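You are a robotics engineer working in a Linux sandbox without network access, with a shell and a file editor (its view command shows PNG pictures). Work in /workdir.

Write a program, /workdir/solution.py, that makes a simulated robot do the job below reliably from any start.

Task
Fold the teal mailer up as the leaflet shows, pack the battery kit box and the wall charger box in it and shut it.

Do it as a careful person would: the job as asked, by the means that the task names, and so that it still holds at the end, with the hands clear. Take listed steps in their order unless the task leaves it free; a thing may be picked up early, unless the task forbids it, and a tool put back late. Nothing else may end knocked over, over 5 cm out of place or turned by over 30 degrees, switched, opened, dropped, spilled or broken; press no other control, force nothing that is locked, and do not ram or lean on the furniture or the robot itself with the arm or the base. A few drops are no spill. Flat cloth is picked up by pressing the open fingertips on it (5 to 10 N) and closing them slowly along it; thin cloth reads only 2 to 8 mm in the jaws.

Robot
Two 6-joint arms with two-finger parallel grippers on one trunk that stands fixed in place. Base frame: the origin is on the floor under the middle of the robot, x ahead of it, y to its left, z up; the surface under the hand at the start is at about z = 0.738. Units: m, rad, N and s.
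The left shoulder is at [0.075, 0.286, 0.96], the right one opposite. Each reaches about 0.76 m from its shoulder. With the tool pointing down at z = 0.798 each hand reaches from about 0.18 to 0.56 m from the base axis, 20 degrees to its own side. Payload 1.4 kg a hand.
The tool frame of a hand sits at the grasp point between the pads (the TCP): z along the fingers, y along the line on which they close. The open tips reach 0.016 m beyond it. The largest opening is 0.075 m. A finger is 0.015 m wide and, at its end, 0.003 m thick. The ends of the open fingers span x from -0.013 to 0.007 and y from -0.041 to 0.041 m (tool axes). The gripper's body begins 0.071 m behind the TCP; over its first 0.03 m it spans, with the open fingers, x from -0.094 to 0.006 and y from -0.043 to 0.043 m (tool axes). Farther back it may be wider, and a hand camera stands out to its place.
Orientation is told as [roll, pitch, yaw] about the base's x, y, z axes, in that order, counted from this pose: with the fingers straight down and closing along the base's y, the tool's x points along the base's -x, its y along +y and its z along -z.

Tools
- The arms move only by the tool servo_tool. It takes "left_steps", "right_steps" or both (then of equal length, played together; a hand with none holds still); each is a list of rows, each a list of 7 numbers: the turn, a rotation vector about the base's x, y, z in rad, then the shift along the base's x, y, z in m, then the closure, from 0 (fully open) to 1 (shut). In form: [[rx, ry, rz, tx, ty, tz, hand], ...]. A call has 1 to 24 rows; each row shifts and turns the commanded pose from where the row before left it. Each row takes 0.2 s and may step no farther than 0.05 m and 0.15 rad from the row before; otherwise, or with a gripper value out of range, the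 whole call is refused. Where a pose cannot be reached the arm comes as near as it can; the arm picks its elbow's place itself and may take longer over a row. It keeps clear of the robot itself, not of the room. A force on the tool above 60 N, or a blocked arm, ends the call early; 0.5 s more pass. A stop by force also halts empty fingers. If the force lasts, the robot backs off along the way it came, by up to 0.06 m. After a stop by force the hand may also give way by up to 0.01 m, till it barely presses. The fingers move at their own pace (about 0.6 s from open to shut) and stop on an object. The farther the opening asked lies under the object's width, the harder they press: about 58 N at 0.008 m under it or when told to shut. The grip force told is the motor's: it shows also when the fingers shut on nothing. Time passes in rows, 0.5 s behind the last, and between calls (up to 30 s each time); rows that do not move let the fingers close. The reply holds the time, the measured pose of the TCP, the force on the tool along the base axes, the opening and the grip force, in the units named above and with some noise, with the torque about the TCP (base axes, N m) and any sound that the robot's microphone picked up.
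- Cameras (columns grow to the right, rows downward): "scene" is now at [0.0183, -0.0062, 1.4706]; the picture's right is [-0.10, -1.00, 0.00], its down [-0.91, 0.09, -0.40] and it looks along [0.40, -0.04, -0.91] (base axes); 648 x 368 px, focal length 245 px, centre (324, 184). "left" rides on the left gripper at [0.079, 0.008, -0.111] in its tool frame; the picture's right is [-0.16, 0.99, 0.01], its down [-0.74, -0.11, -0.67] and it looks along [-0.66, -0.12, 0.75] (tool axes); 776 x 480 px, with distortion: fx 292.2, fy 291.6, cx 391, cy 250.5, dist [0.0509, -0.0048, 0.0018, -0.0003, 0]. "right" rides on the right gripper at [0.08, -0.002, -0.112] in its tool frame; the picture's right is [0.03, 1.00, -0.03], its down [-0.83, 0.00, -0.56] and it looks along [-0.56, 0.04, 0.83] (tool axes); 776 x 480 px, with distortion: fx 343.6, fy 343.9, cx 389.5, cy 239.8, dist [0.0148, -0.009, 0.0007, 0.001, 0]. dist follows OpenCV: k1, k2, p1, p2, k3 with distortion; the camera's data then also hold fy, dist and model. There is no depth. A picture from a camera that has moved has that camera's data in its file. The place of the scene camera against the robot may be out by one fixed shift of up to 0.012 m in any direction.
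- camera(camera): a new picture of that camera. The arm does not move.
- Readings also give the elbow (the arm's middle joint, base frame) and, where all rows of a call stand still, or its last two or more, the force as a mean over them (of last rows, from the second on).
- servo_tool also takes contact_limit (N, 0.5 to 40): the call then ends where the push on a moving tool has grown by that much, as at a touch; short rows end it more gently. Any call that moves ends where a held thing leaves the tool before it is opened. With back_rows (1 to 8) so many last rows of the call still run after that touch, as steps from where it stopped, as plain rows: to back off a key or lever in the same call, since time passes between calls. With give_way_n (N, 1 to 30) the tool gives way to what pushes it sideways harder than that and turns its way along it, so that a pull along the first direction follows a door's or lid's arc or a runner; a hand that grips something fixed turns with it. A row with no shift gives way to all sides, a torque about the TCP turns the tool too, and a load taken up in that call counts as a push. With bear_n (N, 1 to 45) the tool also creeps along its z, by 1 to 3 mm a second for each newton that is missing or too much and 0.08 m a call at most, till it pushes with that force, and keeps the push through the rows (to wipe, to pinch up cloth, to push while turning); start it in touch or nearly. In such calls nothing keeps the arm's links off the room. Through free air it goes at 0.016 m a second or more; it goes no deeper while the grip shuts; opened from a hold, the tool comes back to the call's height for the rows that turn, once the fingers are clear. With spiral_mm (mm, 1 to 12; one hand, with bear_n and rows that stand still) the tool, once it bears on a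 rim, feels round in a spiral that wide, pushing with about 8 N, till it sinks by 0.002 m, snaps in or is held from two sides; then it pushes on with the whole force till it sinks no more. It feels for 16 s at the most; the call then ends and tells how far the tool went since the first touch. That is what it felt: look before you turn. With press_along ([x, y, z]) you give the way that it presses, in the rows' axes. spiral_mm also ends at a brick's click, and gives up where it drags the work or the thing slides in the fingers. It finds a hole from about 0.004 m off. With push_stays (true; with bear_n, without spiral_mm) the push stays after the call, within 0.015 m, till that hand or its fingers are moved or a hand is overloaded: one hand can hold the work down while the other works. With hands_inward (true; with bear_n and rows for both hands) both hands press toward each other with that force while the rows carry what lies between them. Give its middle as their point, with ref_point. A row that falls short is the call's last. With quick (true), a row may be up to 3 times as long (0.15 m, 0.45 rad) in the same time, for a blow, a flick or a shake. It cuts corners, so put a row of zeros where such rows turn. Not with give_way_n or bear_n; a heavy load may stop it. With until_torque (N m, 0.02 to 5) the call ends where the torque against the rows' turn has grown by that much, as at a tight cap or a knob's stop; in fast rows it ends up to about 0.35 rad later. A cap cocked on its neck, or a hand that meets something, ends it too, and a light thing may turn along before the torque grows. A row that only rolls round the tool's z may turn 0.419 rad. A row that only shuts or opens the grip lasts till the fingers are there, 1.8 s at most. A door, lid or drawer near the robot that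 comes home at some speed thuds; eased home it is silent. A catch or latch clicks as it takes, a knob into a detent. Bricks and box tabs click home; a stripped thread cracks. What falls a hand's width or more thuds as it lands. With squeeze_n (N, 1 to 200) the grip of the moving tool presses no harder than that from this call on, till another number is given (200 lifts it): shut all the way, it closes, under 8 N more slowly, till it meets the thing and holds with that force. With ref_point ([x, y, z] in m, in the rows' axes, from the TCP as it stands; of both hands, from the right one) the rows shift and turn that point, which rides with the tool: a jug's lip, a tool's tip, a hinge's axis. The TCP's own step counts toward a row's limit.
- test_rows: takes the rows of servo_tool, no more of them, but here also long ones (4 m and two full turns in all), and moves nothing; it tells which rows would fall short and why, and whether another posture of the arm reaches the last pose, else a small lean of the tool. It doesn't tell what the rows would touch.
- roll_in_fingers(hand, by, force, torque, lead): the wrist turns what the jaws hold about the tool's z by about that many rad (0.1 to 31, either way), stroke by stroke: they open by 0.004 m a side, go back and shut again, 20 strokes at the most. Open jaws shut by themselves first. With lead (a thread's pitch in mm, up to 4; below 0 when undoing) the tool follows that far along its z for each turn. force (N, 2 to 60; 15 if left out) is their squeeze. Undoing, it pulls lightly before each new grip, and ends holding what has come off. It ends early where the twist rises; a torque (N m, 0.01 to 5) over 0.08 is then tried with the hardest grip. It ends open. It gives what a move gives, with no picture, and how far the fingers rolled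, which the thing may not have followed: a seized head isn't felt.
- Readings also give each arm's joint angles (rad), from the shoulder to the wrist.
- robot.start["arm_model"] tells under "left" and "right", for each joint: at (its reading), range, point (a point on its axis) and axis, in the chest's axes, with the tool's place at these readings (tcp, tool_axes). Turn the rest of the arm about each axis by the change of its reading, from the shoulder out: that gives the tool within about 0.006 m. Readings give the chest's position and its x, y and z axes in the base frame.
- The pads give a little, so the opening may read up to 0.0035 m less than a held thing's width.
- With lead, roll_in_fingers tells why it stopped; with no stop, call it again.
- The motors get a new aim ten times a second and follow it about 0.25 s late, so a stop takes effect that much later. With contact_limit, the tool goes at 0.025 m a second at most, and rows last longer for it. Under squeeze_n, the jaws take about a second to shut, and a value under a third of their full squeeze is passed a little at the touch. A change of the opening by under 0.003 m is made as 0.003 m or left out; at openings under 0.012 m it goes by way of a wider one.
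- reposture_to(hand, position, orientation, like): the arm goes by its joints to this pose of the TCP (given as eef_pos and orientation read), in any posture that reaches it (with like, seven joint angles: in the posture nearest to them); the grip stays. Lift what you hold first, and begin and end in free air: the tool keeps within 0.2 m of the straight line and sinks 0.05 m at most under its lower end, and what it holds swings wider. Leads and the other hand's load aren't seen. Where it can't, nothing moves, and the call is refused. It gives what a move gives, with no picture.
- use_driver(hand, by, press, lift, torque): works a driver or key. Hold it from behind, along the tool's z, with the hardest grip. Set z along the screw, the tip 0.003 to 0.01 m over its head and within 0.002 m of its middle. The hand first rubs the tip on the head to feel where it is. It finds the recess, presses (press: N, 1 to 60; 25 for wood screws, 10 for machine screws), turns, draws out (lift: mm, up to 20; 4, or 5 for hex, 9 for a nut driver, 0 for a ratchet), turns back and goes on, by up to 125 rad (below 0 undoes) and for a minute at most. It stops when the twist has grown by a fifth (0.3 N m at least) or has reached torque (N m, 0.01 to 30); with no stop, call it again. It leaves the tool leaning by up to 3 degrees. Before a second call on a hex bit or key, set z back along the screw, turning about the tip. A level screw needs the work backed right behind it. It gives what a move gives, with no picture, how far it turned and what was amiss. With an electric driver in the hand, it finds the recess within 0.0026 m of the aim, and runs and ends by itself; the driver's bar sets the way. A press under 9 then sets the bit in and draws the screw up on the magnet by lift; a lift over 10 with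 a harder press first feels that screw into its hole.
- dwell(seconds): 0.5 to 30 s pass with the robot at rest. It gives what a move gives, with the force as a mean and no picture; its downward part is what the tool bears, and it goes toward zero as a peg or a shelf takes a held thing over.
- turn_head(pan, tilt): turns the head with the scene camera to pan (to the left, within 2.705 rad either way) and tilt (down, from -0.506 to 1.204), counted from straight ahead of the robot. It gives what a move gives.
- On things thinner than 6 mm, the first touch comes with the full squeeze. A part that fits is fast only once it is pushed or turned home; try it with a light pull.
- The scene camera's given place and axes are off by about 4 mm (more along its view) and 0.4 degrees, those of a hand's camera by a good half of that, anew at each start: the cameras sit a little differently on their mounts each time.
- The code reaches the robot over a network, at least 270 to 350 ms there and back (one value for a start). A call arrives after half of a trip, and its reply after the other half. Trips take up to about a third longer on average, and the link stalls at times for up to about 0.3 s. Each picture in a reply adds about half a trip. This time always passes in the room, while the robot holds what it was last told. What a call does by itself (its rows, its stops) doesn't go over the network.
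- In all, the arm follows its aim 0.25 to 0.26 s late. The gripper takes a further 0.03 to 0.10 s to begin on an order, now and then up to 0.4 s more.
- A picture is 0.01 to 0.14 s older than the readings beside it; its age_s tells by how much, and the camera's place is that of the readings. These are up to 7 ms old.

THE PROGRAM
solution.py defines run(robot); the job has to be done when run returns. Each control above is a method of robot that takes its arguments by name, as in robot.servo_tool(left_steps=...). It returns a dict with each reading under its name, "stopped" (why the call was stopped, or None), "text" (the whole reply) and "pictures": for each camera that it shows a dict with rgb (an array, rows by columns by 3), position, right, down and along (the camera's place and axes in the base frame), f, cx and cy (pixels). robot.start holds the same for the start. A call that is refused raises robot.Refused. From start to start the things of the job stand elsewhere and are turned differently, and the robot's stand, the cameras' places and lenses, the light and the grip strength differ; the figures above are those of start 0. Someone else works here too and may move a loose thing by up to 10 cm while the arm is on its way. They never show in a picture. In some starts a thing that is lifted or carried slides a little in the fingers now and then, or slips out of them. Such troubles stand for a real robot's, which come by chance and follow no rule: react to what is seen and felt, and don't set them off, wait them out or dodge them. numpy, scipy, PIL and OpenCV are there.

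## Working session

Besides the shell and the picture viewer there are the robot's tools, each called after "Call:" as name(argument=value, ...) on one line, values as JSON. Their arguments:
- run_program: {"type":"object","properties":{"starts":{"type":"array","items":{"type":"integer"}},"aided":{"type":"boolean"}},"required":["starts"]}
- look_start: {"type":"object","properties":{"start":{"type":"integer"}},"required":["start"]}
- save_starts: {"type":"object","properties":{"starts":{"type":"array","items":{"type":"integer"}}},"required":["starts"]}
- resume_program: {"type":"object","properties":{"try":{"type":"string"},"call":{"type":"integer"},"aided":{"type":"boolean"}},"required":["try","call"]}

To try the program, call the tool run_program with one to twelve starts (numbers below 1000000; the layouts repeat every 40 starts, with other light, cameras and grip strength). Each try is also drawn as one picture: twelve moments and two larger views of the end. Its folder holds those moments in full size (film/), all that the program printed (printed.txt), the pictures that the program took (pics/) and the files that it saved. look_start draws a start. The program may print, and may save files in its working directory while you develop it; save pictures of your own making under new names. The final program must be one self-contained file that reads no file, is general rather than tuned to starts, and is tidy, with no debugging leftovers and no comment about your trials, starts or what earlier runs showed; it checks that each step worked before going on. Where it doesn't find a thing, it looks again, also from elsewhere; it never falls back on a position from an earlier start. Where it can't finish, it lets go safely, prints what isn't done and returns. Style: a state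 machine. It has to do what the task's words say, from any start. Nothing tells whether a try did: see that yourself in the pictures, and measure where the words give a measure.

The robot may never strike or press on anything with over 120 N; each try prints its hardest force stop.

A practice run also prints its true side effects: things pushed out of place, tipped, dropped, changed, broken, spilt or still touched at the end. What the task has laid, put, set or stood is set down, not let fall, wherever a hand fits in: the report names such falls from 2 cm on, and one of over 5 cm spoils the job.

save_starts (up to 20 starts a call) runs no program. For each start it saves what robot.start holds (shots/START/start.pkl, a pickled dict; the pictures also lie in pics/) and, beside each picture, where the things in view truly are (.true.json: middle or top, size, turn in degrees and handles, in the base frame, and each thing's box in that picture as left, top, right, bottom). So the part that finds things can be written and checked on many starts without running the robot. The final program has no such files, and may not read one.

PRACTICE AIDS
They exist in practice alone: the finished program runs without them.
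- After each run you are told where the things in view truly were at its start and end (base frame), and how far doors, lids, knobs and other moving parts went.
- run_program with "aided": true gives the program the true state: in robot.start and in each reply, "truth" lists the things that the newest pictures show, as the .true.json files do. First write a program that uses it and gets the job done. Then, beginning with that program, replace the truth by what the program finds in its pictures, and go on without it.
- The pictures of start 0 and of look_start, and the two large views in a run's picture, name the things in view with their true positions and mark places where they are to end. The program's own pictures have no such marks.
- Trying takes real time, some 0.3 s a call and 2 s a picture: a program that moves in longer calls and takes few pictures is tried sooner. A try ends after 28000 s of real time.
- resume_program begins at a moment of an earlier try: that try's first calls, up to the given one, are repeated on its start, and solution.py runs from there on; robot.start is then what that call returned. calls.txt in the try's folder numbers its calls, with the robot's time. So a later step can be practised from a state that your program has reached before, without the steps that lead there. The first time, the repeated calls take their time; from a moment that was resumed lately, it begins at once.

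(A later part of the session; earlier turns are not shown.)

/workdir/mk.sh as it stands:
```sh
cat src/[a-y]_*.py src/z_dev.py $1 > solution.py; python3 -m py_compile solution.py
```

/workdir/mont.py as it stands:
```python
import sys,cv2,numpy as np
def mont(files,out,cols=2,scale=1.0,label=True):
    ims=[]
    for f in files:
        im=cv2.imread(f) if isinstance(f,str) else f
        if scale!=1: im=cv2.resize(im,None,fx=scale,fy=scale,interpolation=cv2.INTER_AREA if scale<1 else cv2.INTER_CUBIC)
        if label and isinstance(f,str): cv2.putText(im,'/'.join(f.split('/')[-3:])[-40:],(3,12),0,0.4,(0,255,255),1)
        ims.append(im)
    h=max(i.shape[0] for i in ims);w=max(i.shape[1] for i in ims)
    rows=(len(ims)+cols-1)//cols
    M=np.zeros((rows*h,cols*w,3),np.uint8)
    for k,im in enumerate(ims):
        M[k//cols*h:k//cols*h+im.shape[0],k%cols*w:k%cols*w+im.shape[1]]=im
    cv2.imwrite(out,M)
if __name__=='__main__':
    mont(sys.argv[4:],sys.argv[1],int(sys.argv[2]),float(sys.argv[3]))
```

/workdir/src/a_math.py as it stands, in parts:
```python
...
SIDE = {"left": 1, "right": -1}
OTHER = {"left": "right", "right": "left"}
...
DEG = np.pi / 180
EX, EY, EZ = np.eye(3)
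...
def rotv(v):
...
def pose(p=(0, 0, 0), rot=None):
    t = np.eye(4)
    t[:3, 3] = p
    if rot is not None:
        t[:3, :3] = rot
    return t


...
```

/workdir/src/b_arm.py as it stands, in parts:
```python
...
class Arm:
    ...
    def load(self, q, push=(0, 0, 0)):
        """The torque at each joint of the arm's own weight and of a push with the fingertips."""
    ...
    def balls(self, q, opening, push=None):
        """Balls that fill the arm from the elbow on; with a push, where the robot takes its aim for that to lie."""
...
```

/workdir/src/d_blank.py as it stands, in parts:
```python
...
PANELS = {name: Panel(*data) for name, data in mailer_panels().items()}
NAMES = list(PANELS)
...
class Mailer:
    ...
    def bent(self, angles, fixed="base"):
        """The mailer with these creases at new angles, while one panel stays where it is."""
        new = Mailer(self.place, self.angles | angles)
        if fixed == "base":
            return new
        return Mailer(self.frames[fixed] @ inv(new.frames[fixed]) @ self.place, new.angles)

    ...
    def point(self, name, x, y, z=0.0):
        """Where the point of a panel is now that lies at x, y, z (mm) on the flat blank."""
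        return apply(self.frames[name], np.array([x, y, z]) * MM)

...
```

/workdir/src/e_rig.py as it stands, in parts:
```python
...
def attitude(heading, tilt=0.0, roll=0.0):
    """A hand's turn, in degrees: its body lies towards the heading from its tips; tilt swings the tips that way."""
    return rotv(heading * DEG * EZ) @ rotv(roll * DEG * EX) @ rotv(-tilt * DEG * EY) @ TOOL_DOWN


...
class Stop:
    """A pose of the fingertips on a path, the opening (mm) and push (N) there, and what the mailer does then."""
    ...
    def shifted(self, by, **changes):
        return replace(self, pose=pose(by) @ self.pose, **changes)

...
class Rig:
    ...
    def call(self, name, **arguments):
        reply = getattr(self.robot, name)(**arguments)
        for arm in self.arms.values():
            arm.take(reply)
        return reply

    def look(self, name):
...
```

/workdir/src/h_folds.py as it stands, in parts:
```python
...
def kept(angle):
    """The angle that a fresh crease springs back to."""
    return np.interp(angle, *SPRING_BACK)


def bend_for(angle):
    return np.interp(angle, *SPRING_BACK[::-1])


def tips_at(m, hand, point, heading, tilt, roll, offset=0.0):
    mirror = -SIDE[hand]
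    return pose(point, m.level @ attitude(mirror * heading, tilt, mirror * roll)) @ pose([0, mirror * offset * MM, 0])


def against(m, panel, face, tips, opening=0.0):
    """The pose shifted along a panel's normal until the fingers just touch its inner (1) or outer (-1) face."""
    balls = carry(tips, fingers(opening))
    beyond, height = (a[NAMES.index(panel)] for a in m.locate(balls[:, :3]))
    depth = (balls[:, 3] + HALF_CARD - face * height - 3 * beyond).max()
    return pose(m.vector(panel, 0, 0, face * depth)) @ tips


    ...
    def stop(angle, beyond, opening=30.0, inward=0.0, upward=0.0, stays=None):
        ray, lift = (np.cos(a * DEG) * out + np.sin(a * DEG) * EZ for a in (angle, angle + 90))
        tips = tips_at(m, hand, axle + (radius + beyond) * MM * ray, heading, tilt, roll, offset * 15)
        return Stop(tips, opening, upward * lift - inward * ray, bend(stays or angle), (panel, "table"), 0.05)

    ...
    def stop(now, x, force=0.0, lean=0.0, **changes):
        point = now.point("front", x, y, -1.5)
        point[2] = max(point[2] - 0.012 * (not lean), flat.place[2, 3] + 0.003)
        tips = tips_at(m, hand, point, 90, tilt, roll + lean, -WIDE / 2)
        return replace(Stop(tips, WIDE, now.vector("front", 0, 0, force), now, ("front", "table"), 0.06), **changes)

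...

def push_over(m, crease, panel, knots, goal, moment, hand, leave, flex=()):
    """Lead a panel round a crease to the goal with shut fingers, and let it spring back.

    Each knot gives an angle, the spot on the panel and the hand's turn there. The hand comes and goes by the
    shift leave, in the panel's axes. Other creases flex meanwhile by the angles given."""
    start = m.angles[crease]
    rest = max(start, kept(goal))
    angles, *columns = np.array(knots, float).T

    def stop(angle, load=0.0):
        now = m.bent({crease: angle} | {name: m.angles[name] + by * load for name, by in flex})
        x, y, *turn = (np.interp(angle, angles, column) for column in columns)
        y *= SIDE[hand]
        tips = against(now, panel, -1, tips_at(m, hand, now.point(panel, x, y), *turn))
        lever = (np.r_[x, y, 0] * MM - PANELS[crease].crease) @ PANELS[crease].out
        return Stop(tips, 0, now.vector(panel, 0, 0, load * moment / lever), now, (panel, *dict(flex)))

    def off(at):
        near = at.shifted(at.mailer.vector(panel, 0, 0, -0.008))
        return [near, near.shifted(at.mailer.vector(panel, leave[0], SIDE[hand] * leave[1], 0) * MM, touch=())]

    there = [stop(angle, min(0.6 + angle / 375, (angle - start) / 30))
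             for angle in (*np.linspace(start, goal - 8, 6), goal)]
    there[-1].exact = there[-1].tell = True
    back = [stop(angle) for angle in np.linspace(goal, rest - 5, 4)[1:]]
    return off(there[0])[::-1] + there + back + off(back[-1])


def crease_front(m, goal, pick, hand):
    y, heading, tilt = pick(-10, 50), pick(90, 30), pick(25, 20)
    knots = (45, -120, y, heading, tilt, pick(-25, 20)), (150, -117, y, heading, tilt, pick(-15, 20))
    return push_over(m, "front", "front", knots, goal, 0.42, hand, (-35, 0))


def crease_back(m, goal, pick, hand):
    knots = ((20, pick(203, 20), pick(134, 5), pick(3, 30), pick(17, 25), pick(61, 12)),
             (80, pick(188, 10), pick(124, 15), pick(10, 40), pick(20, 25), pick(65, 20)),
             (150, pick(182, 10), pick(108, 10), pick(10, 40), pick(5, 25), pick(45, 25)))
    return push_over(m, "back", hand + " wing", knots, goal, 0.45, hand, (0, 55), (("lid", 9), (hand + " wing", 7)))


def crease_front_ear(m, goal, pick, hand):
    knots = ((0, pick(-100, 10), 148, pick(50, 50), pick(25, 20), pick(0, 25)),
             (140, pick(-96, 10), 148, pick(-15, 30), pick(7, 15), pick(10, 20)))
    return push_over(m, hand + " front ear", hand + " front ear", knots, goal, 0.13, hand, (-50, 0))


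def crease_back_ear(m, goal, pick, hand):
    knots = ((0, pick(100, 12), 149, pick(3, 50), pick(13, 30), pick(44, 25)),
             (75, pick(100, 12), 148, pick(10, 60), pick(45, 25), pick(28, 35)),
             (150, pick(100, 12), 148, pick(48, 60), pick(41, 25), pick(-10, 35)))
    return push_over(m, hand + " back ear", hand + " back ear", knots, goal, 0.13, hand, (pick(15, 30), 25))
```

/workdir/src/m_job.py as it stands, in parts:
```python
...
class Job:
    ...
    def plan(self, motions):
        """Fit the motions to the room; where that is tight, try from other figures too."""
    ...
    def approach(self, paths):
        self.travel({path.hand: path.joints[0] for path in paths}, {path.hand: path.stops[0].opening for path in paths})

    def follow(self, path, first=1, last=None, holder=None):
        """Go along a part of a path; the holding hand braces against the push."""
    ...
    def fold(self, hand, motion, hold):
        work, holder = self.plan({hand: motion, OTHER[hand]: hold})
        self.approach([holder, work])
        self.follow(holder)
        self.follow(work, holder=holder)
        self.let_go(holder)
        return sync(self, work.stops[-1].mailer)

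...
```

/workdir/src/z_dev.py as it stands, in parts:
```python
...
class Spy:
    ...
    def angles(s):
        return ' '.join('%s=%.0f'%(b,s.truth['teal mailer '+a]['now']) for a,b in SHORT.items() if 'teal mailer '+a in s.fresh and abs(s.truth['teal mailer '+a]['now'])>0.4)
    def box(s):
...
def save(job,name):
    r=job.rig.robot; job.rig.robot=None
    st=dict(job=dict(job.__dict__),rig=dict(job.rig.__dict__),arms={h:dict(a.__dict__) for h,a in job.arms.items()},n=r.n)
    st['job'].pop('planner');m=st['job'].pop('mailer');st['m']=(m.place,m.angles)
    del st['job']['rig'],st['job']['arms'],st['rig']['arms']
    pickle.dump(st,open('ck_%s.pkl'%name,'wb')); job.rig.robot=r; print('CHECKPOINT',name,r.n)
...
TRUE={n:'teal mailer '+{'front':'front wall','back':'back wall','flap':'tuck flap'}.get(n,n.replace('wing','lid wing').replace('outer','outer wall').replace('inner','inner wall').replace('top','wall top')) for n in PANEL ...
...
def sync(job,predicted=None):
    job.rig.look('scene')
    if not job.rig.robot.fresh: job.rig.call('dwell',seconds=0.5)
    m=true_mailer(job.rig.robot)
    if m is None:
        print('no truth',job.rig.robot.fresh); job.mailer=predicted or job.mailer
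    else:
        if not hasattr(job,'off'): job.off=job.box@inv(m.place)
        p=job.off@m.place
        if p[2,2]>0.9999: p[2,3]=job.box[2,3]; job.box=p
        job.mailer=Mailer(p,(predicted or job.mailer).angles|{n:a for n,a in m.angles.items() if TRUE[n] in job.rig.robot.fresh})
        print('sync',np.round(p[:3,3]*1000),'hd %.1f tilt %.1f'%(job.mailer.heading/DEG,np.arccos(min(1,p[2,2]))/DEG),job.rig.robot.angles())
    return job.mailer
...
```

View /workdir/runs/037_start35/film.png

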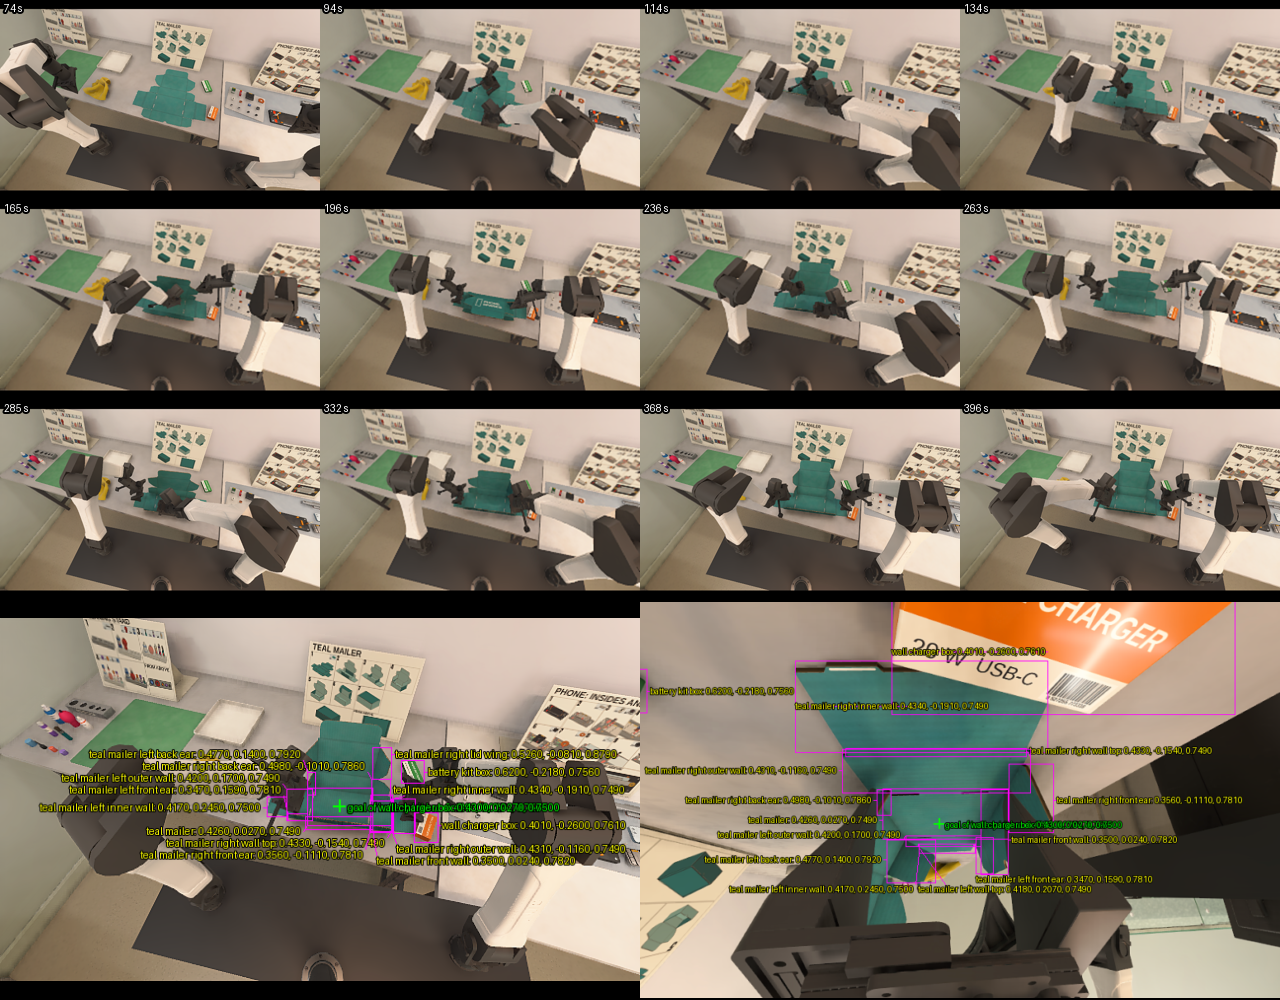

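```bash
cd /workdir && cat > exp/e15.py <<'E'
def run(robot):
    job=load(robot,'/workdir/runs/036_start35/ck_d.pkl'); rig=job.rig; S=rig.robot
    m=job.mailer
    H=partial(hold_down,m,'left inner',((0,15),(200,10)),((85,30),(35,12),(0,0)),opening=75,force=28)
    def inner(pick,hand):
        t=(pick(20,20),pick(55,20),0)
        def st(a):
            n=m.bent({'back':a}); return Stop(against(n,'lid',1,tips_at(m,hand,n.point('lid',240,-30),*t)),0,mailer=n,touch=('lid',))
        return [st(a) for a in (85,70,65,60,55,80,45,80,30,80)]
    def outer(pick,hand):
        t=(pick(10,20),pick(15,20),pick(70,20))
        def st(a):
            n=m.bent({'back':a}); return Stop(against(n,'right wing',-1,tips_at(m,hand,n.point('right wing',235,-118),*t)),0,mailer=n,touch=('lid','right wing'))
        s=[st(a) for a in (35,70,80,55,90,100,55,110,120,135,145,130,110,90,55)]
        return [s[0].shifted([0,-0.07,0])]+s
    g=lambda n:'%.1f'%S.truth[TRUE[n]]['now'] if TRUE[n] in S.fresh else '?'
    for k,f in enumerate((inner,outer)):
        w,h=job.plan({'right':f,'left':H})
        if k==0: job.approach([h,w]); job.follow(h); rig.look('right')
        else: job.mailer=m.bent({'back':62}); job.approach([w])
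        o=[]
        for i in range(1,len(w.stops)):
            job.follow(w,i,i+1); o.append('%s/%s'%(g('back'),g('lid'))+('/'+g('right wing'))*k)
        print(' '.join(o))
E
sh mk.sh exp/e15.py && time python3 dry.py
```

```text
plan r[19,59] l[0,200,85,35,0] B-5@0 c0.2
plan r[9,31,60]M3@1 l[0,201,86,34,0] B2@10 c3.5
dry time 61 calls 123
real	0m5.277s
user	0m5.363s
sys	0m0.068s
```

Call:
resume_program(try="runs/036_start35", call=93, aided=true)

```text
start 35: the program ran to its end; ended at 305 s after 30 calls; force stops 0; side effects: post box left inner is still touched; picture: runs/038_start35/film.png
truly, at the start (base frame, m): teal mailer middle [0.415, 0.032, 0.749], turned -93.0 degrees; battery kit box middle [0.621, -0.221, 0.756], turned -160.0 degrees; teal mailer inside top [0.419, 0.032, 0.75], turned -93.0 degrees; wall charger box middle [0.401, -0.259, 0.761], turned 163.0 degrees; teal mailer right inner wall middle [0.403, -0.186, 0.749], turned to 0.0 degrees (shut 90.0, open 0.0); teal mailer right wall top middle [0.405, -0.148, 0.749], turned to 0.0 degrees (shut 90.0, open 0.0); teal mailer right front ear middle [0.308, -0.097, 0.749], turned to -0.0 degrees (shut 90.0, open 0.0); teal mailer right outer wall middle [0.407, -0.111, 0.749], turned to 0.0 degrees (shut 90.0, open 0.0); yellow cloth middle [0.463, 0.563, 0.766], its own corners [[0.547, 0.576, 0.753], [0.496, 0.514, 0.75], [0.377, 0.542, 0.748], [0.424, 0.676, 0.75]], 29% lying open; teal mailer left inner wall middle [0.428, 0.25, 0.749], turned to 0.0 degrees (shut 90.0, open 0.0); camera module middle [0.485, -0.385, 0.765], turned -106.0 degrees; teal mailer left wall top middle [0.426, 0.213, 0.749], turned to 0.0 degrees (shut 90.0, open 0.0);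 teal mailer left front ear middle [0.324, 0.173, 0.749], turned to -0.0 degrees (shut 90.0, open 0.0); teal mailer right back ear middle [0.507, -0.108, 0.749], turned to 0.0 degrees (shut 90.0, open 0.0); camera module middle [0.472, -0.432, 0.765], turned -106.0 degrees; teal mailer left outer wall middle [0.424, 0.175, 0.749], turned to 0.0 degrees (shut 90.0, open 0.0)
truly, at the end (base frame, m): teal mailer middle [0.426, 0.026, 0.749], turned -87.0 degrees; battery kit box middle [0.62, -0.218, 0.756], turned -160.0 degrees; teal mailer inside top [0.43, 0.026, 0.75], turned -87.0 degrees; wall charger box middle [0.401, -0.26, 0.761], turned 164.0 degrees; teal mailer left inner wall middle [0.416, 0.244, 0.749], turned to 0.4 degrees (shut 90.0, open 0.0); teal mailer left wall top middle [0.418, 0.207, 0.749], turned to -0.4 degrees (shut 90.0, open 0.0); teal mailer right lid wing middle [0.537, -0.091, 0.878], turned to 9.6 degrees (shut 90.0, open 0.0); teal mailer left outer wall middle [0.42, 0.169, 0.749], turned to -0.0 degrees (shut 90.0, open 0.0); teal mailer left front ear middle [0.344, 0.158, 0.781], turned to -1.1 degrees (shut 90.0, open 0.0); teal mailer left back ear middle [0.498, 0.165, 0.78], turned to -1.2 degrees (shut 90.0, open 0.0); teal mailer right back ear middle [0.51, -0.105, 0.78], turned to -1.2 degrees (shut 90.0, open 0.0); teal mailer lid middle [0.535, 0.031, 0.876], turned to 1.1 degrees (shut 90.0, open 0.0); teal mailer tuck flap middle [0.564, 0.033, 0.967], turned to 0.0 degrees (shut 90.0, open 0.0); teal mailer left lid wing middle [0.529, 0.154, 0.877], turned to 0.1 degrees (shut 90.0, open 0.0); teal mailer back wall middle [0.504, 0.03, 0.781], turned to 71.0 degrees (shut 90.0, open 0.0); teal mailer right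 outer wall middle [0.433, -0.117, 0.749], turned to 0.0 degrees (shut 90.0, open 0.0)
truly, parts that move: teal mailer right inner wall turns from 90 (shut) to 0 (open) degrees: 0 at the start, 0 to 0 on the way, -0 at the end; teal mailer right wall top turns from 90 (shut) to 0 (open) degrees: 0 at the start, 0 to 0 on the way, 0 at the end; teal mailer right front ear turns from 90 (shut) to 0 (open) degrees: -0 at the start, -1.2 to -0 on the way, -1.1 at the end; teal mailer right outer wall turns from 90 (shut) to 0 (open) degrees: 0 at the start, 0 to 0 on the way, 0 at the end; teal mailer left inner wall turns from 90 (shut) to 0 (open) degrees: 0 at the start, 0 to 0.4 on the way, 0.4 at the end; teal mailer left wall top turns from 90 (shut) to 0 (open) degrees: 0 at the start, -0.4 to 0 on the way, -0.4 at the end; teal mailer left front ear turns from 90 (shut) to 0 (open) degrees: -0 at the start, -1.2 to -0 on the way, -1.1 at the end; teal mailer right back ear turns from 90 (shut) to 0 (open) degrees: 0 at the start, -1.2 to 0 on the way, -1.2 at the end
plan r[19,59] l[0,200,85,35,0] B-5@0 c0.2
70.4/0.8 65.7/0.4 61.1/0.1 56.3/-0.3 56.2/-0.3 47.1/-0.9 52.3/-0.9 32.6/-1.9 45.7/-1.9
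plan r[9,31,60]M3@1 l[0,201,86,34,0] B2@10 c3.5
45.7/-1.9/9.4 70.4/-0.4/9.7 80.1/0.3/9.7 67.7/0.3/9.6 ?/1.0/10.6 ?/1.6/10.6 67.8/1.1/9.5 ?/2.2/11.8 ?/2.9/11.5 ?/3.9/11.4 ?/11.0/14.0 ?/4.8/11.1 ?/3.5/10.7 ?/2.4/10.2 71.0/1.1/9.6
```

```bash
cd /workdir && python3 - <<'E'
s=open('src/h_folds.py').read()
s=s.replace('''        now = m.bent({crease: angle} | {name: m.angles[name] + by * load for name, by in flex})
''','''        now = m.bent({crease: angle} | {name: m.angles[name] + by(angle) * load for name, by in flex.items()})
''').replace("flex=()):","flex={}):").replace("(panel, *dict(flex))","(panel, *flex)")
s=s.replace('''    there = [stop(angle, min(0.6 + angle / 375, (angle - start) / 30))
''','''    there = [stop(angle, np.interp(angle, [start, bend_for(start) + 1, bend_for(start) + 12], [0, 0.4, 1]))
''')
s=s.replace("    back = [stop(angle) for angle in np.linspace(goal, rest - 5, 4)[1:]]\n    return off(there[0])[::-1] + there + back + off(back[-1])",
"    back = [stop(angle) for angle in np.linspace(goal, rest - 8, 4)[1:]]\n    away = off(back[-1])\n    away[-1].mailer = m.bent({crease: rest})\n    return off(there[0])[::-1] + there + back + away")
a=s.index("def crease_front(")
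s=s[:a]+'''def crease_front(m, goal, pick, hand):
    y, heading, tilt = pick(-10, 50), pick(90, 30), pick(20, 20)
    knots = (45, -120, y, heading, tilt, pick(-25, 20)), (150, -114, y, heading, tilt, pick(-12, 20))
    return push_over(m, "front", "front", knots, goal, 0.38, hand, (-35, 0))


def raise_back(m, pick, hand):
    knots = ((20, pick(203, 20), pick(134, 5), pick(3, 30), pick(17, 25), pick(61, 12)),
             (80, pick(180, 10), pick(108, 15), pick(18, 30), pick(5, 25), pick(63, 20)))
    return push_over(m, "back", hand + " wing", knots, 100, 0.35, hand, (0, 60),
                     {"lid": lambda a: 6, hand + " wing": lambda a: 6})


def crease_back(m, goal, pick, hand):
    knots = ((44, pick(190, 20), pick(122, 10), pick(10, 30), pick(12, 25), pick(65, 12)),
             (95, pick(152, 6), pick(88, 6), pick(22, 30), pick(0, 25), pick(60, 20)),
             (150, pick(148, 6), pick(86, 6), pick(15, 40), pick(0, 25), pick(35, 25)))
    return push_over(m, "back", "lid", knots, goal, 0.38, hand, (0, 80),
                     {"lid": lambda a: 3, hand + " wing": lambda a: 0, hand + " back ear": lambda a: 0})


def crease_front_ear(m, goal, pick, hand):
    knots = ((0, pick(-84, 3), 151, pick(50, 50), pick(25, 20), pick(-10, 25)),
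             (140, pick(-84, 3), 149, pick(-15, 30), pick(7, 15), pick(10, 20)))
    return push_over(m, hand + " front ear", hand + " front ear", knots, goal, 0.11, hand, (-65, 0),
                     {"front": lambda a: np.interp(a, [30, 150], [6, -14])})


def crease_back_ear(m, goal, pick, hand):
    knots = ((0, pick(85, 3), 151, pick(3, 50), pick(5, 30), pick(50, 25)),
             (75, pick(84, 3), 150, pick(10, 60), pick(35, 25), pick(28, 35)),
             (150, pick(84, 3), 149, pick(48, 60), pick(35, 25), pick(-15, 35)))
    return push_over(m, hand + " back ear", hand + " back ear", knots, goal, 0.11, hand, (pick(20, 30), 28),
                     {"back": lambda a: np.interp(a, [30, 150], [6, -14])})
'''
open('src/h_folds.py','w').write(s)
s=open('src/z_dev.py').read()
s=s.replace("""    job.rig.look('scene')
    if not job.rig.robot.fresh: job.rig.call('dwell',seconds=0.5)
""","""    S=job.rig.robot; fresh=set(); pics=[]
    for c in ('left','right','scene'):
        v=job.rig.look(c); fresh|=S.fresh; pics.append((c,S.last['pictures'][c],v.pose))
    S.fresh=fresh
""")
s=s.replace("        print('sync',","""        pickle.dump(dict(pics=pics,place=p,angles=job.mailer.angles,fresh=[n for n in TRUE if TRUE[n] in fresh],balls=[a.balls(a.q,a.opening) for a in job.arms.values()],truth={n:S.truth[n] for n in fresh},off=job.off),open('sight_%03d.pkl'%S.n,'wb'))
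        print('sync',""")
s=s.replace("in s.fresh and abs(s.truth['teal mailer '+a]['now'])>0.4)","in s.fresh and abs(s.truth['teal mailer '+a]['now'])>2.5)")
open('src/z_dev.py','w').write(s)
E
cat > exp/e14.py <<'E'
def run(robot):
    job=load(robot,'/workdir/runs/036_start35/ck_b.pkl'); rig=job.rig
    m=job.mailer
    H=lambda s:partial(hold_down,job.mailer,s+' inner',((0,15),(200,10)),((85,30),(35,12),(0,0)),opening=75,force=28)
    m=job.fold('right',partial(crease_back,m,166),H('left'))
    m=job.fold('right',partial(crease_front,m,166),H('left')); save(job,'a')
    for h in ('right',):
        m=job.fold(h,partial(crease_back_ear,m,166),H(OTHER[h]))
        m=job.fold(h,partial(crease_front_ear,m,166),H(OTHER[h])); save(job,h)
E
sh mk.sh exp/e14.py && time python3 dry.py
```

```text
plan r[190,129,-10,28,68,152,90,21,8,69,148,86,15,0,35] l[1,200,85,37,0] B0@6 c1.7
plan r[-10,90,20,-25,-12] l[0,200,85,35,0] B-5@0 c0.0
plan r[85,-6,9,55,84,15,50,31,84,2,43,-14,26] l[0,200,85,35,0] B-5@3 c1.7
plan r[-87,10,39,-1,-87,1,18,27]M3@11 l[0,201,102,40,0] B0@0 c6.2
dry time 90 calls 109
real	0m17.856s
user	0m17.728s
sys	0m0.268s
```

Call:
resume_program(try="runs/036_start35", call=70, aided=true)

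```text
start 35: the program ran to its end; ended at 290 s after 43 calls; force stops 0; side effects: none; picture: runs/039_start35/film.png
truly, at the start (base frame, m): teal mailer middle [0.415, 0.032, 0.749], turned -93.0 degrees; battery kit box middle [0.621, -0.221, 0.756], turned -160.0 degrees; teal mailer inside top [0.419, 0.032, 0.75], turned -93.0 degrees; wall charger box middle [0.401, -0.259, 0.761], turned 163.0 degrees; teal mailer right inner wall middle [0.403, -0.186, 0.749], turned to 0.0 degrees (shut 90.0, open 0.0); teal mailer right wall top middle [0.405, -0.148, 0.749], turned to 0.0 degrees (shut 90.0, open 0.0); teal mailer right front ear middle [0.308, -0.097, 0.749], turned to -0.0 degrees (shut 90.0, open 0.0); teal mailer right outer wall middle [0.407, -0.111, 0.749], turned to 0.0 degrees (shut 90.0, open 0.0); yellow cloth middle [0.463, 0.563, 0.766], its own corners [[0.547, 0.576, 0.753], [0.496, 0.514, 0.75], [0.377, 0.542, 0.748], [0.424, 0.676, 0.75]], 29% lying open; teal mailer left inner wall middle [0.428, 0.25, 0.749], turned to 0.0 degrees (shut 90.0, open 0.0); camera module middle [0.485, -0.385, 0.765], turned -106.0 degrees; teal mailer left wall top middle [0.426, 0.213, 0.749], turned to 0.0 degrees (shut 90.0, open 0.0); teal mailer left front ear middle [0.324, 0.173, 0.749], turned to -0.0 degrees (shut 90.0, open 0.0); teal mailer right back ear middle [0.507, -0.108, 0.749], turned to 0.0 degrees (shut 90.0, open 0.0); camera module middle [0.472, -0.432, 0.765], turned -106.0 degrees; teal mailer left outer wall middle [0.424, 0.175, 0.749], turned to 0.0 degrees (shut 90.0, open 0.0)
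truly, at the end (base frame, m): teal mailer middle [0.422, 0.029, 0.749], turned -91.0 degrees; battery kit box middle [0.615, -0.208, 0.756], turned -162.0 degrees; teal mailer inside top [0.426, 0.029, 0.751], turned -91.0 degrees; wall charger box middle [0.401, -0.259, 0.761], turned 163.0 degrees; teal mailer left inner wall middle [0.424, 0.247, 0.749], turned to 0.3 degrees (shut 90.0, open 0.0); teal mailer left wall top middle [0.423, 0.21, 0.749], turned to -0.4 degrees (shut 90.0, open 0.0); teal mailer right front ear middle [0.356, -0.105, 0.783], turned to 3.2 degrees (shut 90.0, open 0.0); teal mailer left outer wall middle [0.423, 0.172, 0.749], turned to 0.2 degrees (shut 90.0, open 0.0); teal mailer right outer wall middle [0.42, -0.114, 0.749], turned to -0.7 degrees (shut 90.0, open 0.0); teal mailer left front ear middle [0.339, 0.159, 0.782], turned to -36.3 degrees (shut 90.0, open 0.0); teal mailer right wall top middle [0.42, -0.152, 0.749], turned to 0.9 degrees (shut 90.0, open 0.0); teal mailer right back ear middle [0.499, -0.076, 0.793], turned to 91.8 degrees (shut 90.0, open 0.0); teal mailer left back ear middle [0.517, 0.163, 0.767], turned to 1.4 degrees (shut 90.0, open 0.0); teal mailer right inner wall middle [0.42, -0.189, 0.75], turned to 1.1 degrees (shut 90.0, open 0.0); teal mailer front wall middle [0.355, 0.03, 0.783], turned to 90.4 degrees (shut 90.0, open 0.0); teal mailer back wall middle [0.517, 0.028, 0.768], turned to 32.3 degrees (shut 90.0, open 0.0)
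truly, parts that move: teal mailer right inner wall turns from 90 (shut) to 0 (open) degrees: 0 at the start, 0 to 2.1 on the way, 1.1 at the end; teal mailer right wall top turns from 90 (shut) to 0 (open) degrees: 0 at the start, 0 to 4.6 on the way, 0.9 at the end; teal mailer right front ear turns from 90 (shut) to 0 (open) degrees: -0 at the start, -71.7 to 29.8 on the way, 3.2 at the end; teal mailer right outer wall turns from 90 (shut) to 0 (open) degrees: 0 at the start, -9 to 2.9 on the way, -0.7 at the end; teal mailer left inner wall turns from 90 (shut) to 0 (open) degrees: 0 at the start, 0 to 0.5 on the way, 0.3 at the end; teal mailer left wall top turns from 90 (shut) to 0 (open) degrees: 0 at the start, -0.5 to 0 on the way, -0.4 at the end; teal mailer left front ear turns from 90 (shut) to 0 (open) degrees: -0 at the start, -71.7 to -0 on the way, -36.3 at the end; teal mailer right back ear turns from 90 (shut) to 0 (open) degrees: 0 at the start, 0 to 171.9 on the way, 91.8 at the end
plan r[190,129,-10,28,68,152,90,21,8,69,148,86,15,0,35] l[1,200,85,37,0] B0@6 c1.7
75 at |r -21.0,-95.5,8.3 e-9.3,-9.8,-15.3 F-0,-1,2 | F=44 B=39 rW=7 
sync [416.  25. 747.] hd -0.6 tilt 0.0 rW=7
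plan r[-10,90,20,-25,-12] l[0,200,85,35,0] B-5@0 c0.0
89 at |r -15.6,12.2,18.5 e5.5,1.9,3.5 F-5,-1,21 | F=162 B=39 lFE=-72 rFE=-72 
sync [416.  25. 747.] hd -0.7 tilt 0.0 F=90 B=39 lFE=-36 rFE=-36
CHECKPOINT a 94
plan r[85,0,6,57,84,10,31,27,83,-3,30,-20,23]M9@8 T11@1 l[10,201,81,35,0] B-3@0 c11.2
98 at |r 79.1,-54.6,15.4 e3.0,8.2,-3.7 F-3,-4,1 | F=90 B=30 lFE=-36 rBE=172 rW=7 
sync [416.  25. 747.] hd -0.7 tilt 0.0 B=32 lFE=-36 rFE=-36 rBE=92 rW=7
plan r[-86,70,42,5,-86,-24,-4,18] l[0,200,85,35,0] B-5@0 c2.8
108 at |r -75.9,-83.2,25.8 e-21.8,-19.6,2.3 F2,-4,5 | F=120 B=32 lFE=-36 rFE=18 rBE=92 rO=-9 rT=5 [0.421, 0.029, 0.753] -91.0 t2
sync [417.  25. 747.] hd -0.4 tilt 0.0 F=90 B=32 lFE=-36 rFE=3 rBE=92
CHECKPOINT right 113
```

```bash
cd /workdir && ls runs/039_start35/film; sed -n 71,80p runs/039_start35/calls.txt; python3 mont.py tmp/m.png 2 0.8 $(ls runs/039_start35/film/* | sed -n '5,8p')
```

```text
00_74s.png
01_88s.png
02_104s.png
03_120s.png
04_134s.png
05_156s.png
06_185s.png
07_203s.png
08_226s.png
09_249s.png
10_277s.png
11_290s.png
71 179.3 s servo_tool
72 182.5 s servo_tool
73 185.1 s servo_tool
74 188.5 s servo_tool
75 194.2 s servo_tool
76 198.4 s servo_tool
77 201.8 s servo_tool
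78 202.2 s camera
79 202.8 s camera
80 203.5 s camera
```

View /workdir/tmp/m.png

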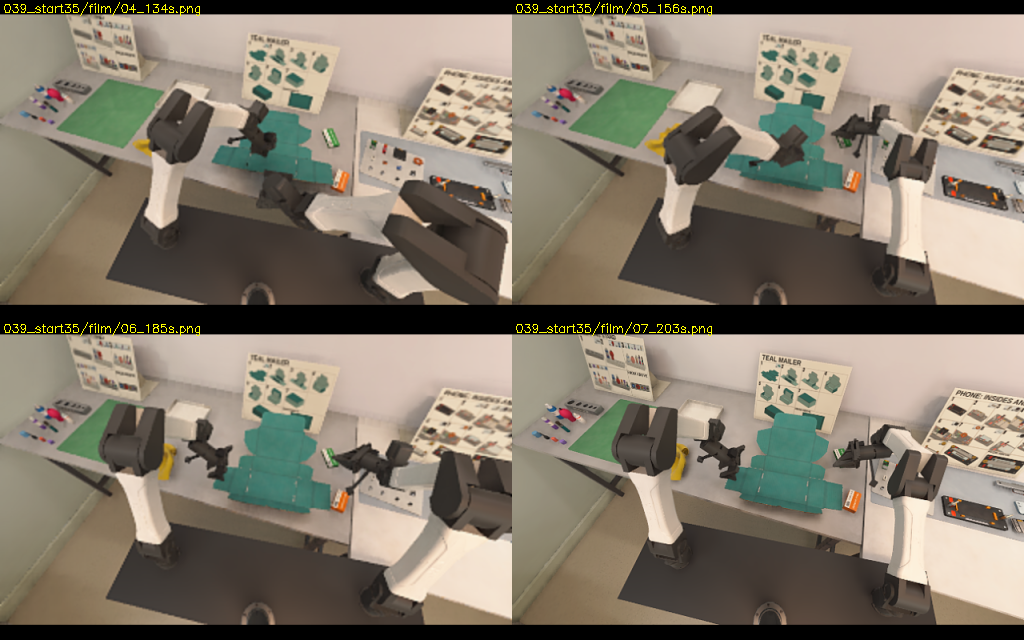

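```bash
cd /workdir && python3 - <<'E'
s=open('src/h_folds.py').read()
s=s.replace('''def against(m, panel, face, tips, opening=0.0):''','''def against(m, panel, face, tips, opening=0.0, also=()):''')
s=s.replace("a[NAMES.index(panel)] for a in","a[[NAMES.index(name) for name in (panel, *also)]] for a in")
s=s.replace("now.point(panel, x, y), *turn))\n        lever","now.point(panel, x, y), *turn),\n                       also=[name for name in flex if PANELS[name].parent == panel])\n        lever")
a=s.index("def crease_front_ear("); b=s.index("def crease_back_ear")
s=s[:a]+'''def twist_front_ear(m, goal, pick, hand):
    """Take the ear from above and turn it in; the hand keeps the limp wall in place."""
    ear, tilt, first = hand + " front ear", pick(0, 15), max(m.angles[hand + " front ear"], pick(15, 15))

    def stop(angle, opening, wall=84.0, facing=None, **changes):
        now = m.bent({ear: angle, "front": wall})
        turn = rotv((wall - 90) * DEG * EY) @ attitude(SIDE[hand] * (90 - (facing or angle)), tilt)
        tips = pose(now.point(ear, -111, SIDE[hand] * 146), m.level @ turn)
        return Stop(tips, opening, mailer=now, touch=(ear, "front"), **changes)

    around, sprung = stop(m.angles[ear], 40, m.angles["front"], first), stop(92, 36)
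    return [around.shifted(0.035 * EZ, exact=True), around, replace(around, opening=0, pause=2),
            *(stop(angle, 0) for angle in np.linspace(first, goal, 7)[:-1]), stop(goal, 0, tell=True, pause=4),
            stop(125, 0), stop(92, 0), sprung, sprung.shifted(0.035 * EZ, mailer=m.bent({ear: kept(goal)}))]


'''+s[b:]
open('src/h_folds.py','w').write(s)
E
cat > exp/e14.py <<'E'
def run(robot):
    job=load(robot,'/workdir/runs/036_start35/ck_b.pkl'); rig=job.rig
    m=job.mailer
    H=lambda s:partial(hold_down,job.mailer,s+' inner',((0,15),(200,10)),((85,30),(35,12),(0,0)),opening=75,force=28)
    m=job.fold('right',partial(crease_back,m,152),H('left'))
    m=job.fold('right',partial(crease_front,m,152),H('left')); save(job,'a')
    for h in ('right','left'):
        m=job.fold(h,partial(crease_back_ear,m,158),H(OTHER[h]))
        m=job.fold(h,partial(twist_front_ear,m,158),H(OTHER[h])); save(job,h)
E
sh mk.sh exp/e14.py && time python3 dry.py
```

```text
plan r[185,129,-6,25,72,151,92,21,6,76,148,86,20,2,35]R2@10 M5@3 l[0,200,85,35,0] B-1@9 c5.7
plan r[-10,90,20,-25,-12] l[0,200,85,35,0] B-5@0 c0.0
plan r[85,1,6,51,84,2,41,27,84,48,36,-19,20] l[0,200,85,35,0] B-5@0 c0.7
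plan r[5,17] l[0,200,85,35,0] B-5@0 c0.4
plan l[87,-12,16,39,86,15,39,40,86,69,51,-30,36] r[0,200,85,35,0] B-5@0 c1.8
plan l[6,14] r[-1,198,72,35,0] B0@0 c1.3
dry time 158 calls 135
real	0m24.357s
user	0m24.023s
sys	0m0.496s
```

Call:
resume_program(try="runs/036_start35", call=70, aided=true)

```text
start 35: the program ran to its end; ended at 382 s after 67 calls; force stops 0; side effects: none; picture: runs/040_start35/film.png
truly, at the start (base frame, m): teal mailer middle [0.415, 0.032, 0.749], turned -93.0 degrees; battery kit box middle [0.621, -0.221, 0.756], turned -160.0 degrees; teal mailer inside top [0.419, 0.032, 0.75], turned -93.0 degrees; wall charger box middle [0.401, -0.259, 0.761], turned 163.0 degrees; teal mailer right inner wall middle [0.403, -0.186, 0.749], turned to 0.0 degrees (shut 90.0, open 0.0); teal mailer right wall top middle [0.405, -0.148, 0.749], turned to 0.0 degrees (shut 90.0, open 0.0); teal mailer right front ear middle [0.308, -0.097, 0.749], turned to -0.0 degrees (shut 90.0, open 0.0); teal mailer right outer wall middle [0.407, -0.111, 0.749], turned to 0.0 degrees (shut 90.0, open 0.0); yellow cloth middle [0.463, 0.563, 0.766], its own corners [[0.547, 0.576, 0.753], [0.496, 0.514, 0.75], [0.377, 0.542, 0.748], [0.424, 0.676, 0.75]], 29% lying open; teal mailer left inner wall middle [0.428, 0.25, 0.749], turned to 0.0 degrees (shut 90.0, open 0.0); camera module middle [0.485, -0.385, 0.765], turned -106.0 degrees; teal mailer left wall top middle [0.426, 0.213, 0.749], turned to 0.0 degrees (shut 90.0, open 0.0); teal mailer left front ear middle [0.324, 0.173, 0.749], turned to -0.0 degrees (shut 90.0, open 0.0); teal mailer right back ear middle [0.507, -0.108, 0.749], turned to 0.0 degrees (shut 90.0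, open 0.0); camera module middle [0.472, -0.432, 0.765], turned -106.0 degrees; teal mailer left outer wall middle [0.424, 0.175, 0.749], turned to 0.0 degrees (shut 90.0, open 0.0)
truly, at the end (base frame, m): teal mailer middle [0.419, 0.029, 0.749], turned -91.0 degrees; battery kit box middle [0.62, -0.218, 0.756], turned -160.0 degrees; teal mailer inside top [0.423, 0.029, 0.75], turned -91.0 degrees; wall charger box middle [0.401, -0.259, 0.761], turned 163.0 degrees; teal mailer right inner wall middle [0.416, -0.189, 0.749], turned to 0.4 degrees (shut 90.0, open 0.0); teal mailer right wall top middle [0.416, -0.152, 0.749], turned to -0.1 degrees (shut 90.0, open 0.0); teal mailer left front ear middle [0.365, 0.138, 0.792], turned to 84.9 degrees (shut 90.0, open 0.0); teal mailer right outer wall middle [0.417, -0.114, 0.749], turned to 0.0 degrees (shut 90.0, open 0.0); teal mailer left back ear middle [0.477, 0.135, 0.792], turned to 86.1 degrees (shut 90.0, open 0.0); teal mailer left outer wall middle [0.422, 0.172, 0.749], turned to 0.6 degrees (shut 90.0, open 0.0); teal mailer right back ear middle [0.473, -0.08, 0.792], turned to 83.8 degrees (shut 90.0, open 0.0); teal mailer right front ear middle [0.362, -0.078, 0.792], turned to 84.7 degrees (shut 90.0, open 0.0); teal mailer left wall top middle [0.422, 0.21, 0.749], turned to -0.2 degrees (shut 90.0, open 0.0); teal mailer front wall middle [0.337, 0.03, 0.779], turned to 61.6 degrees (shut 90.0, open 0.0); teal mailer left inner wall middle [0.423, 0.247, 0.75], turned to 0.4 degrees (shut 90.0, open 0.0); teal mailer right lid wing middle [0.544, -0.096, 0.87], turned to 7.1 degrees (shut 90.0, open 0.0)
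truly, parts that move: teal mailer right inner wall turns from 90 (shut) to 0 (open) degrees: 0 at the start, 0 to 1.2 on the way, 0.4 at the end; teal mailer right wall top turns from 90 (shut) to 0 (open) degrees: 0 at the start, -0.3 to 0.9 on the way, -0.1 at the end; teal mailer right front ear turns from 90 (shut) to 0 (open) degrees: -0 at the start, -0 to 157.4 on the way, 84.7 at the end; teal mailer right outer wall turns from 90 (shut) to 0 (open) degrees: 0 at the start, -2.8 to 0.6 on the way, 0 at the end; teal mailer left inner wall turns from 90 (shut) to 0 (open) degrees: 0 at the start, 0 to 0.7 on the way, 0.4 at the end; teal mailer left wall top turns from 90 (shut) to 0 (open) degrees: 0 at the start, -0.4 to 0.3 on the way, -0.2 at the end; teal mailer left front ear turns from 90 (shut) to 0 (open) degrees: -0 at the start, -0 to 158.4 on the way, 84.9 at the end; teal mailer right back ear turns from 90 (shut) to 0 (open) degrees: 0 at the start, -27.8 to 162 on the way, 83.8 at the end
plan r[185,129,-6,25,72,151,92,21,6,76,148,86,20,2,35]R2@10 M5@3 l[0,200,85,35,0] B-1@9 c5.7
79 at |r -5.3,-91.1,43.4 e-1.4,-5.3,1.3 F1,-2,10 | lid=12 lBE=-28 rBE=-28 rW=7 
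sync [416.  25. 747.] hd -0.7 tilt 0.0 lBE=-12 rBE=-12 rW=7
plan r[-10,90,20,-25,-12] l[0,200,85,35,0] B-5@0 c0.0
89 at |r -18.8,-7.7,7.9 e7.3,-17.7,-17.6 F-3,-2,1 | F=61 B=81 lBE=-12 rBE=-12 
sync [416.  25. 747.] hd -0.6 tilt 0.0 F=59 B=81 lBE=-12 rW=7
CHECKPOINT a 94
plan r[85,0,6,52,84,9,35,30,84,44,38,-18,20] l[0,200,85,35,0] B-5@0 c0.2
99 at |r 59.2,-60.5,28.7 e5.3,4.7,4.1 F-3,-1,1 | F=59 B=68 lBE=-12 rBE=162 rW=7 
sync [416.  25. 747.] hd -0.8 tilt 0.0 lBE=-11 rBE=84 rW=7
plan r[1,16] l[0,200,85,35,0] B-5@0 c0.1
110 at |r -55.0,-65.2,44.9 e0.7,1.6,-1.1 F2,3,-1 w2.1 | F=84 B=69 lBE=-11 rFE=157 rBE=84 [0.419, 0.029, 0.749] -91.0 t0
sync [415.  25. 747.] hd -1.0 tilt 0.0 F=61 lBE=-11 rFE=85 rBE=84 rW=7
CHECKPOINT right 115
plan l[83,13,8,38,87,-15,48,18,85,10,34,-2,-4]M4@4 r[0,200,85,35,0] B-5@0 c4.0
121 at |l 67.1,55.4,35.5 e13.8,-10.7,10.1 F-3,2,1 | F=61 B=62 lBE=166 rFE=85 rBE=84 
sync [415.  25. 747.] hd -1.0 tilt 0.0 F=61 lBE=86 rFE=85 rBE=84
plan l[11,16] r[8,201,77,32,0] B-2@0 c1.1
132 at |l -55.6,63.1,46.5 e0.1,-3.7,0.5 F3,-3,-1 w2.1 | F=83 B=62 lFE=158 lBE=86 rFE=85 rBE=84 rO=-3 [0.419, 0.029, 0.75] -91.0 t1
sync [415.  25. 747.] hd -0.8 tilt 0.0 F=62 lFE=85 lBE=86 rFE=85 rBE=84 rW=7
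CHECKPOINT left 137
```

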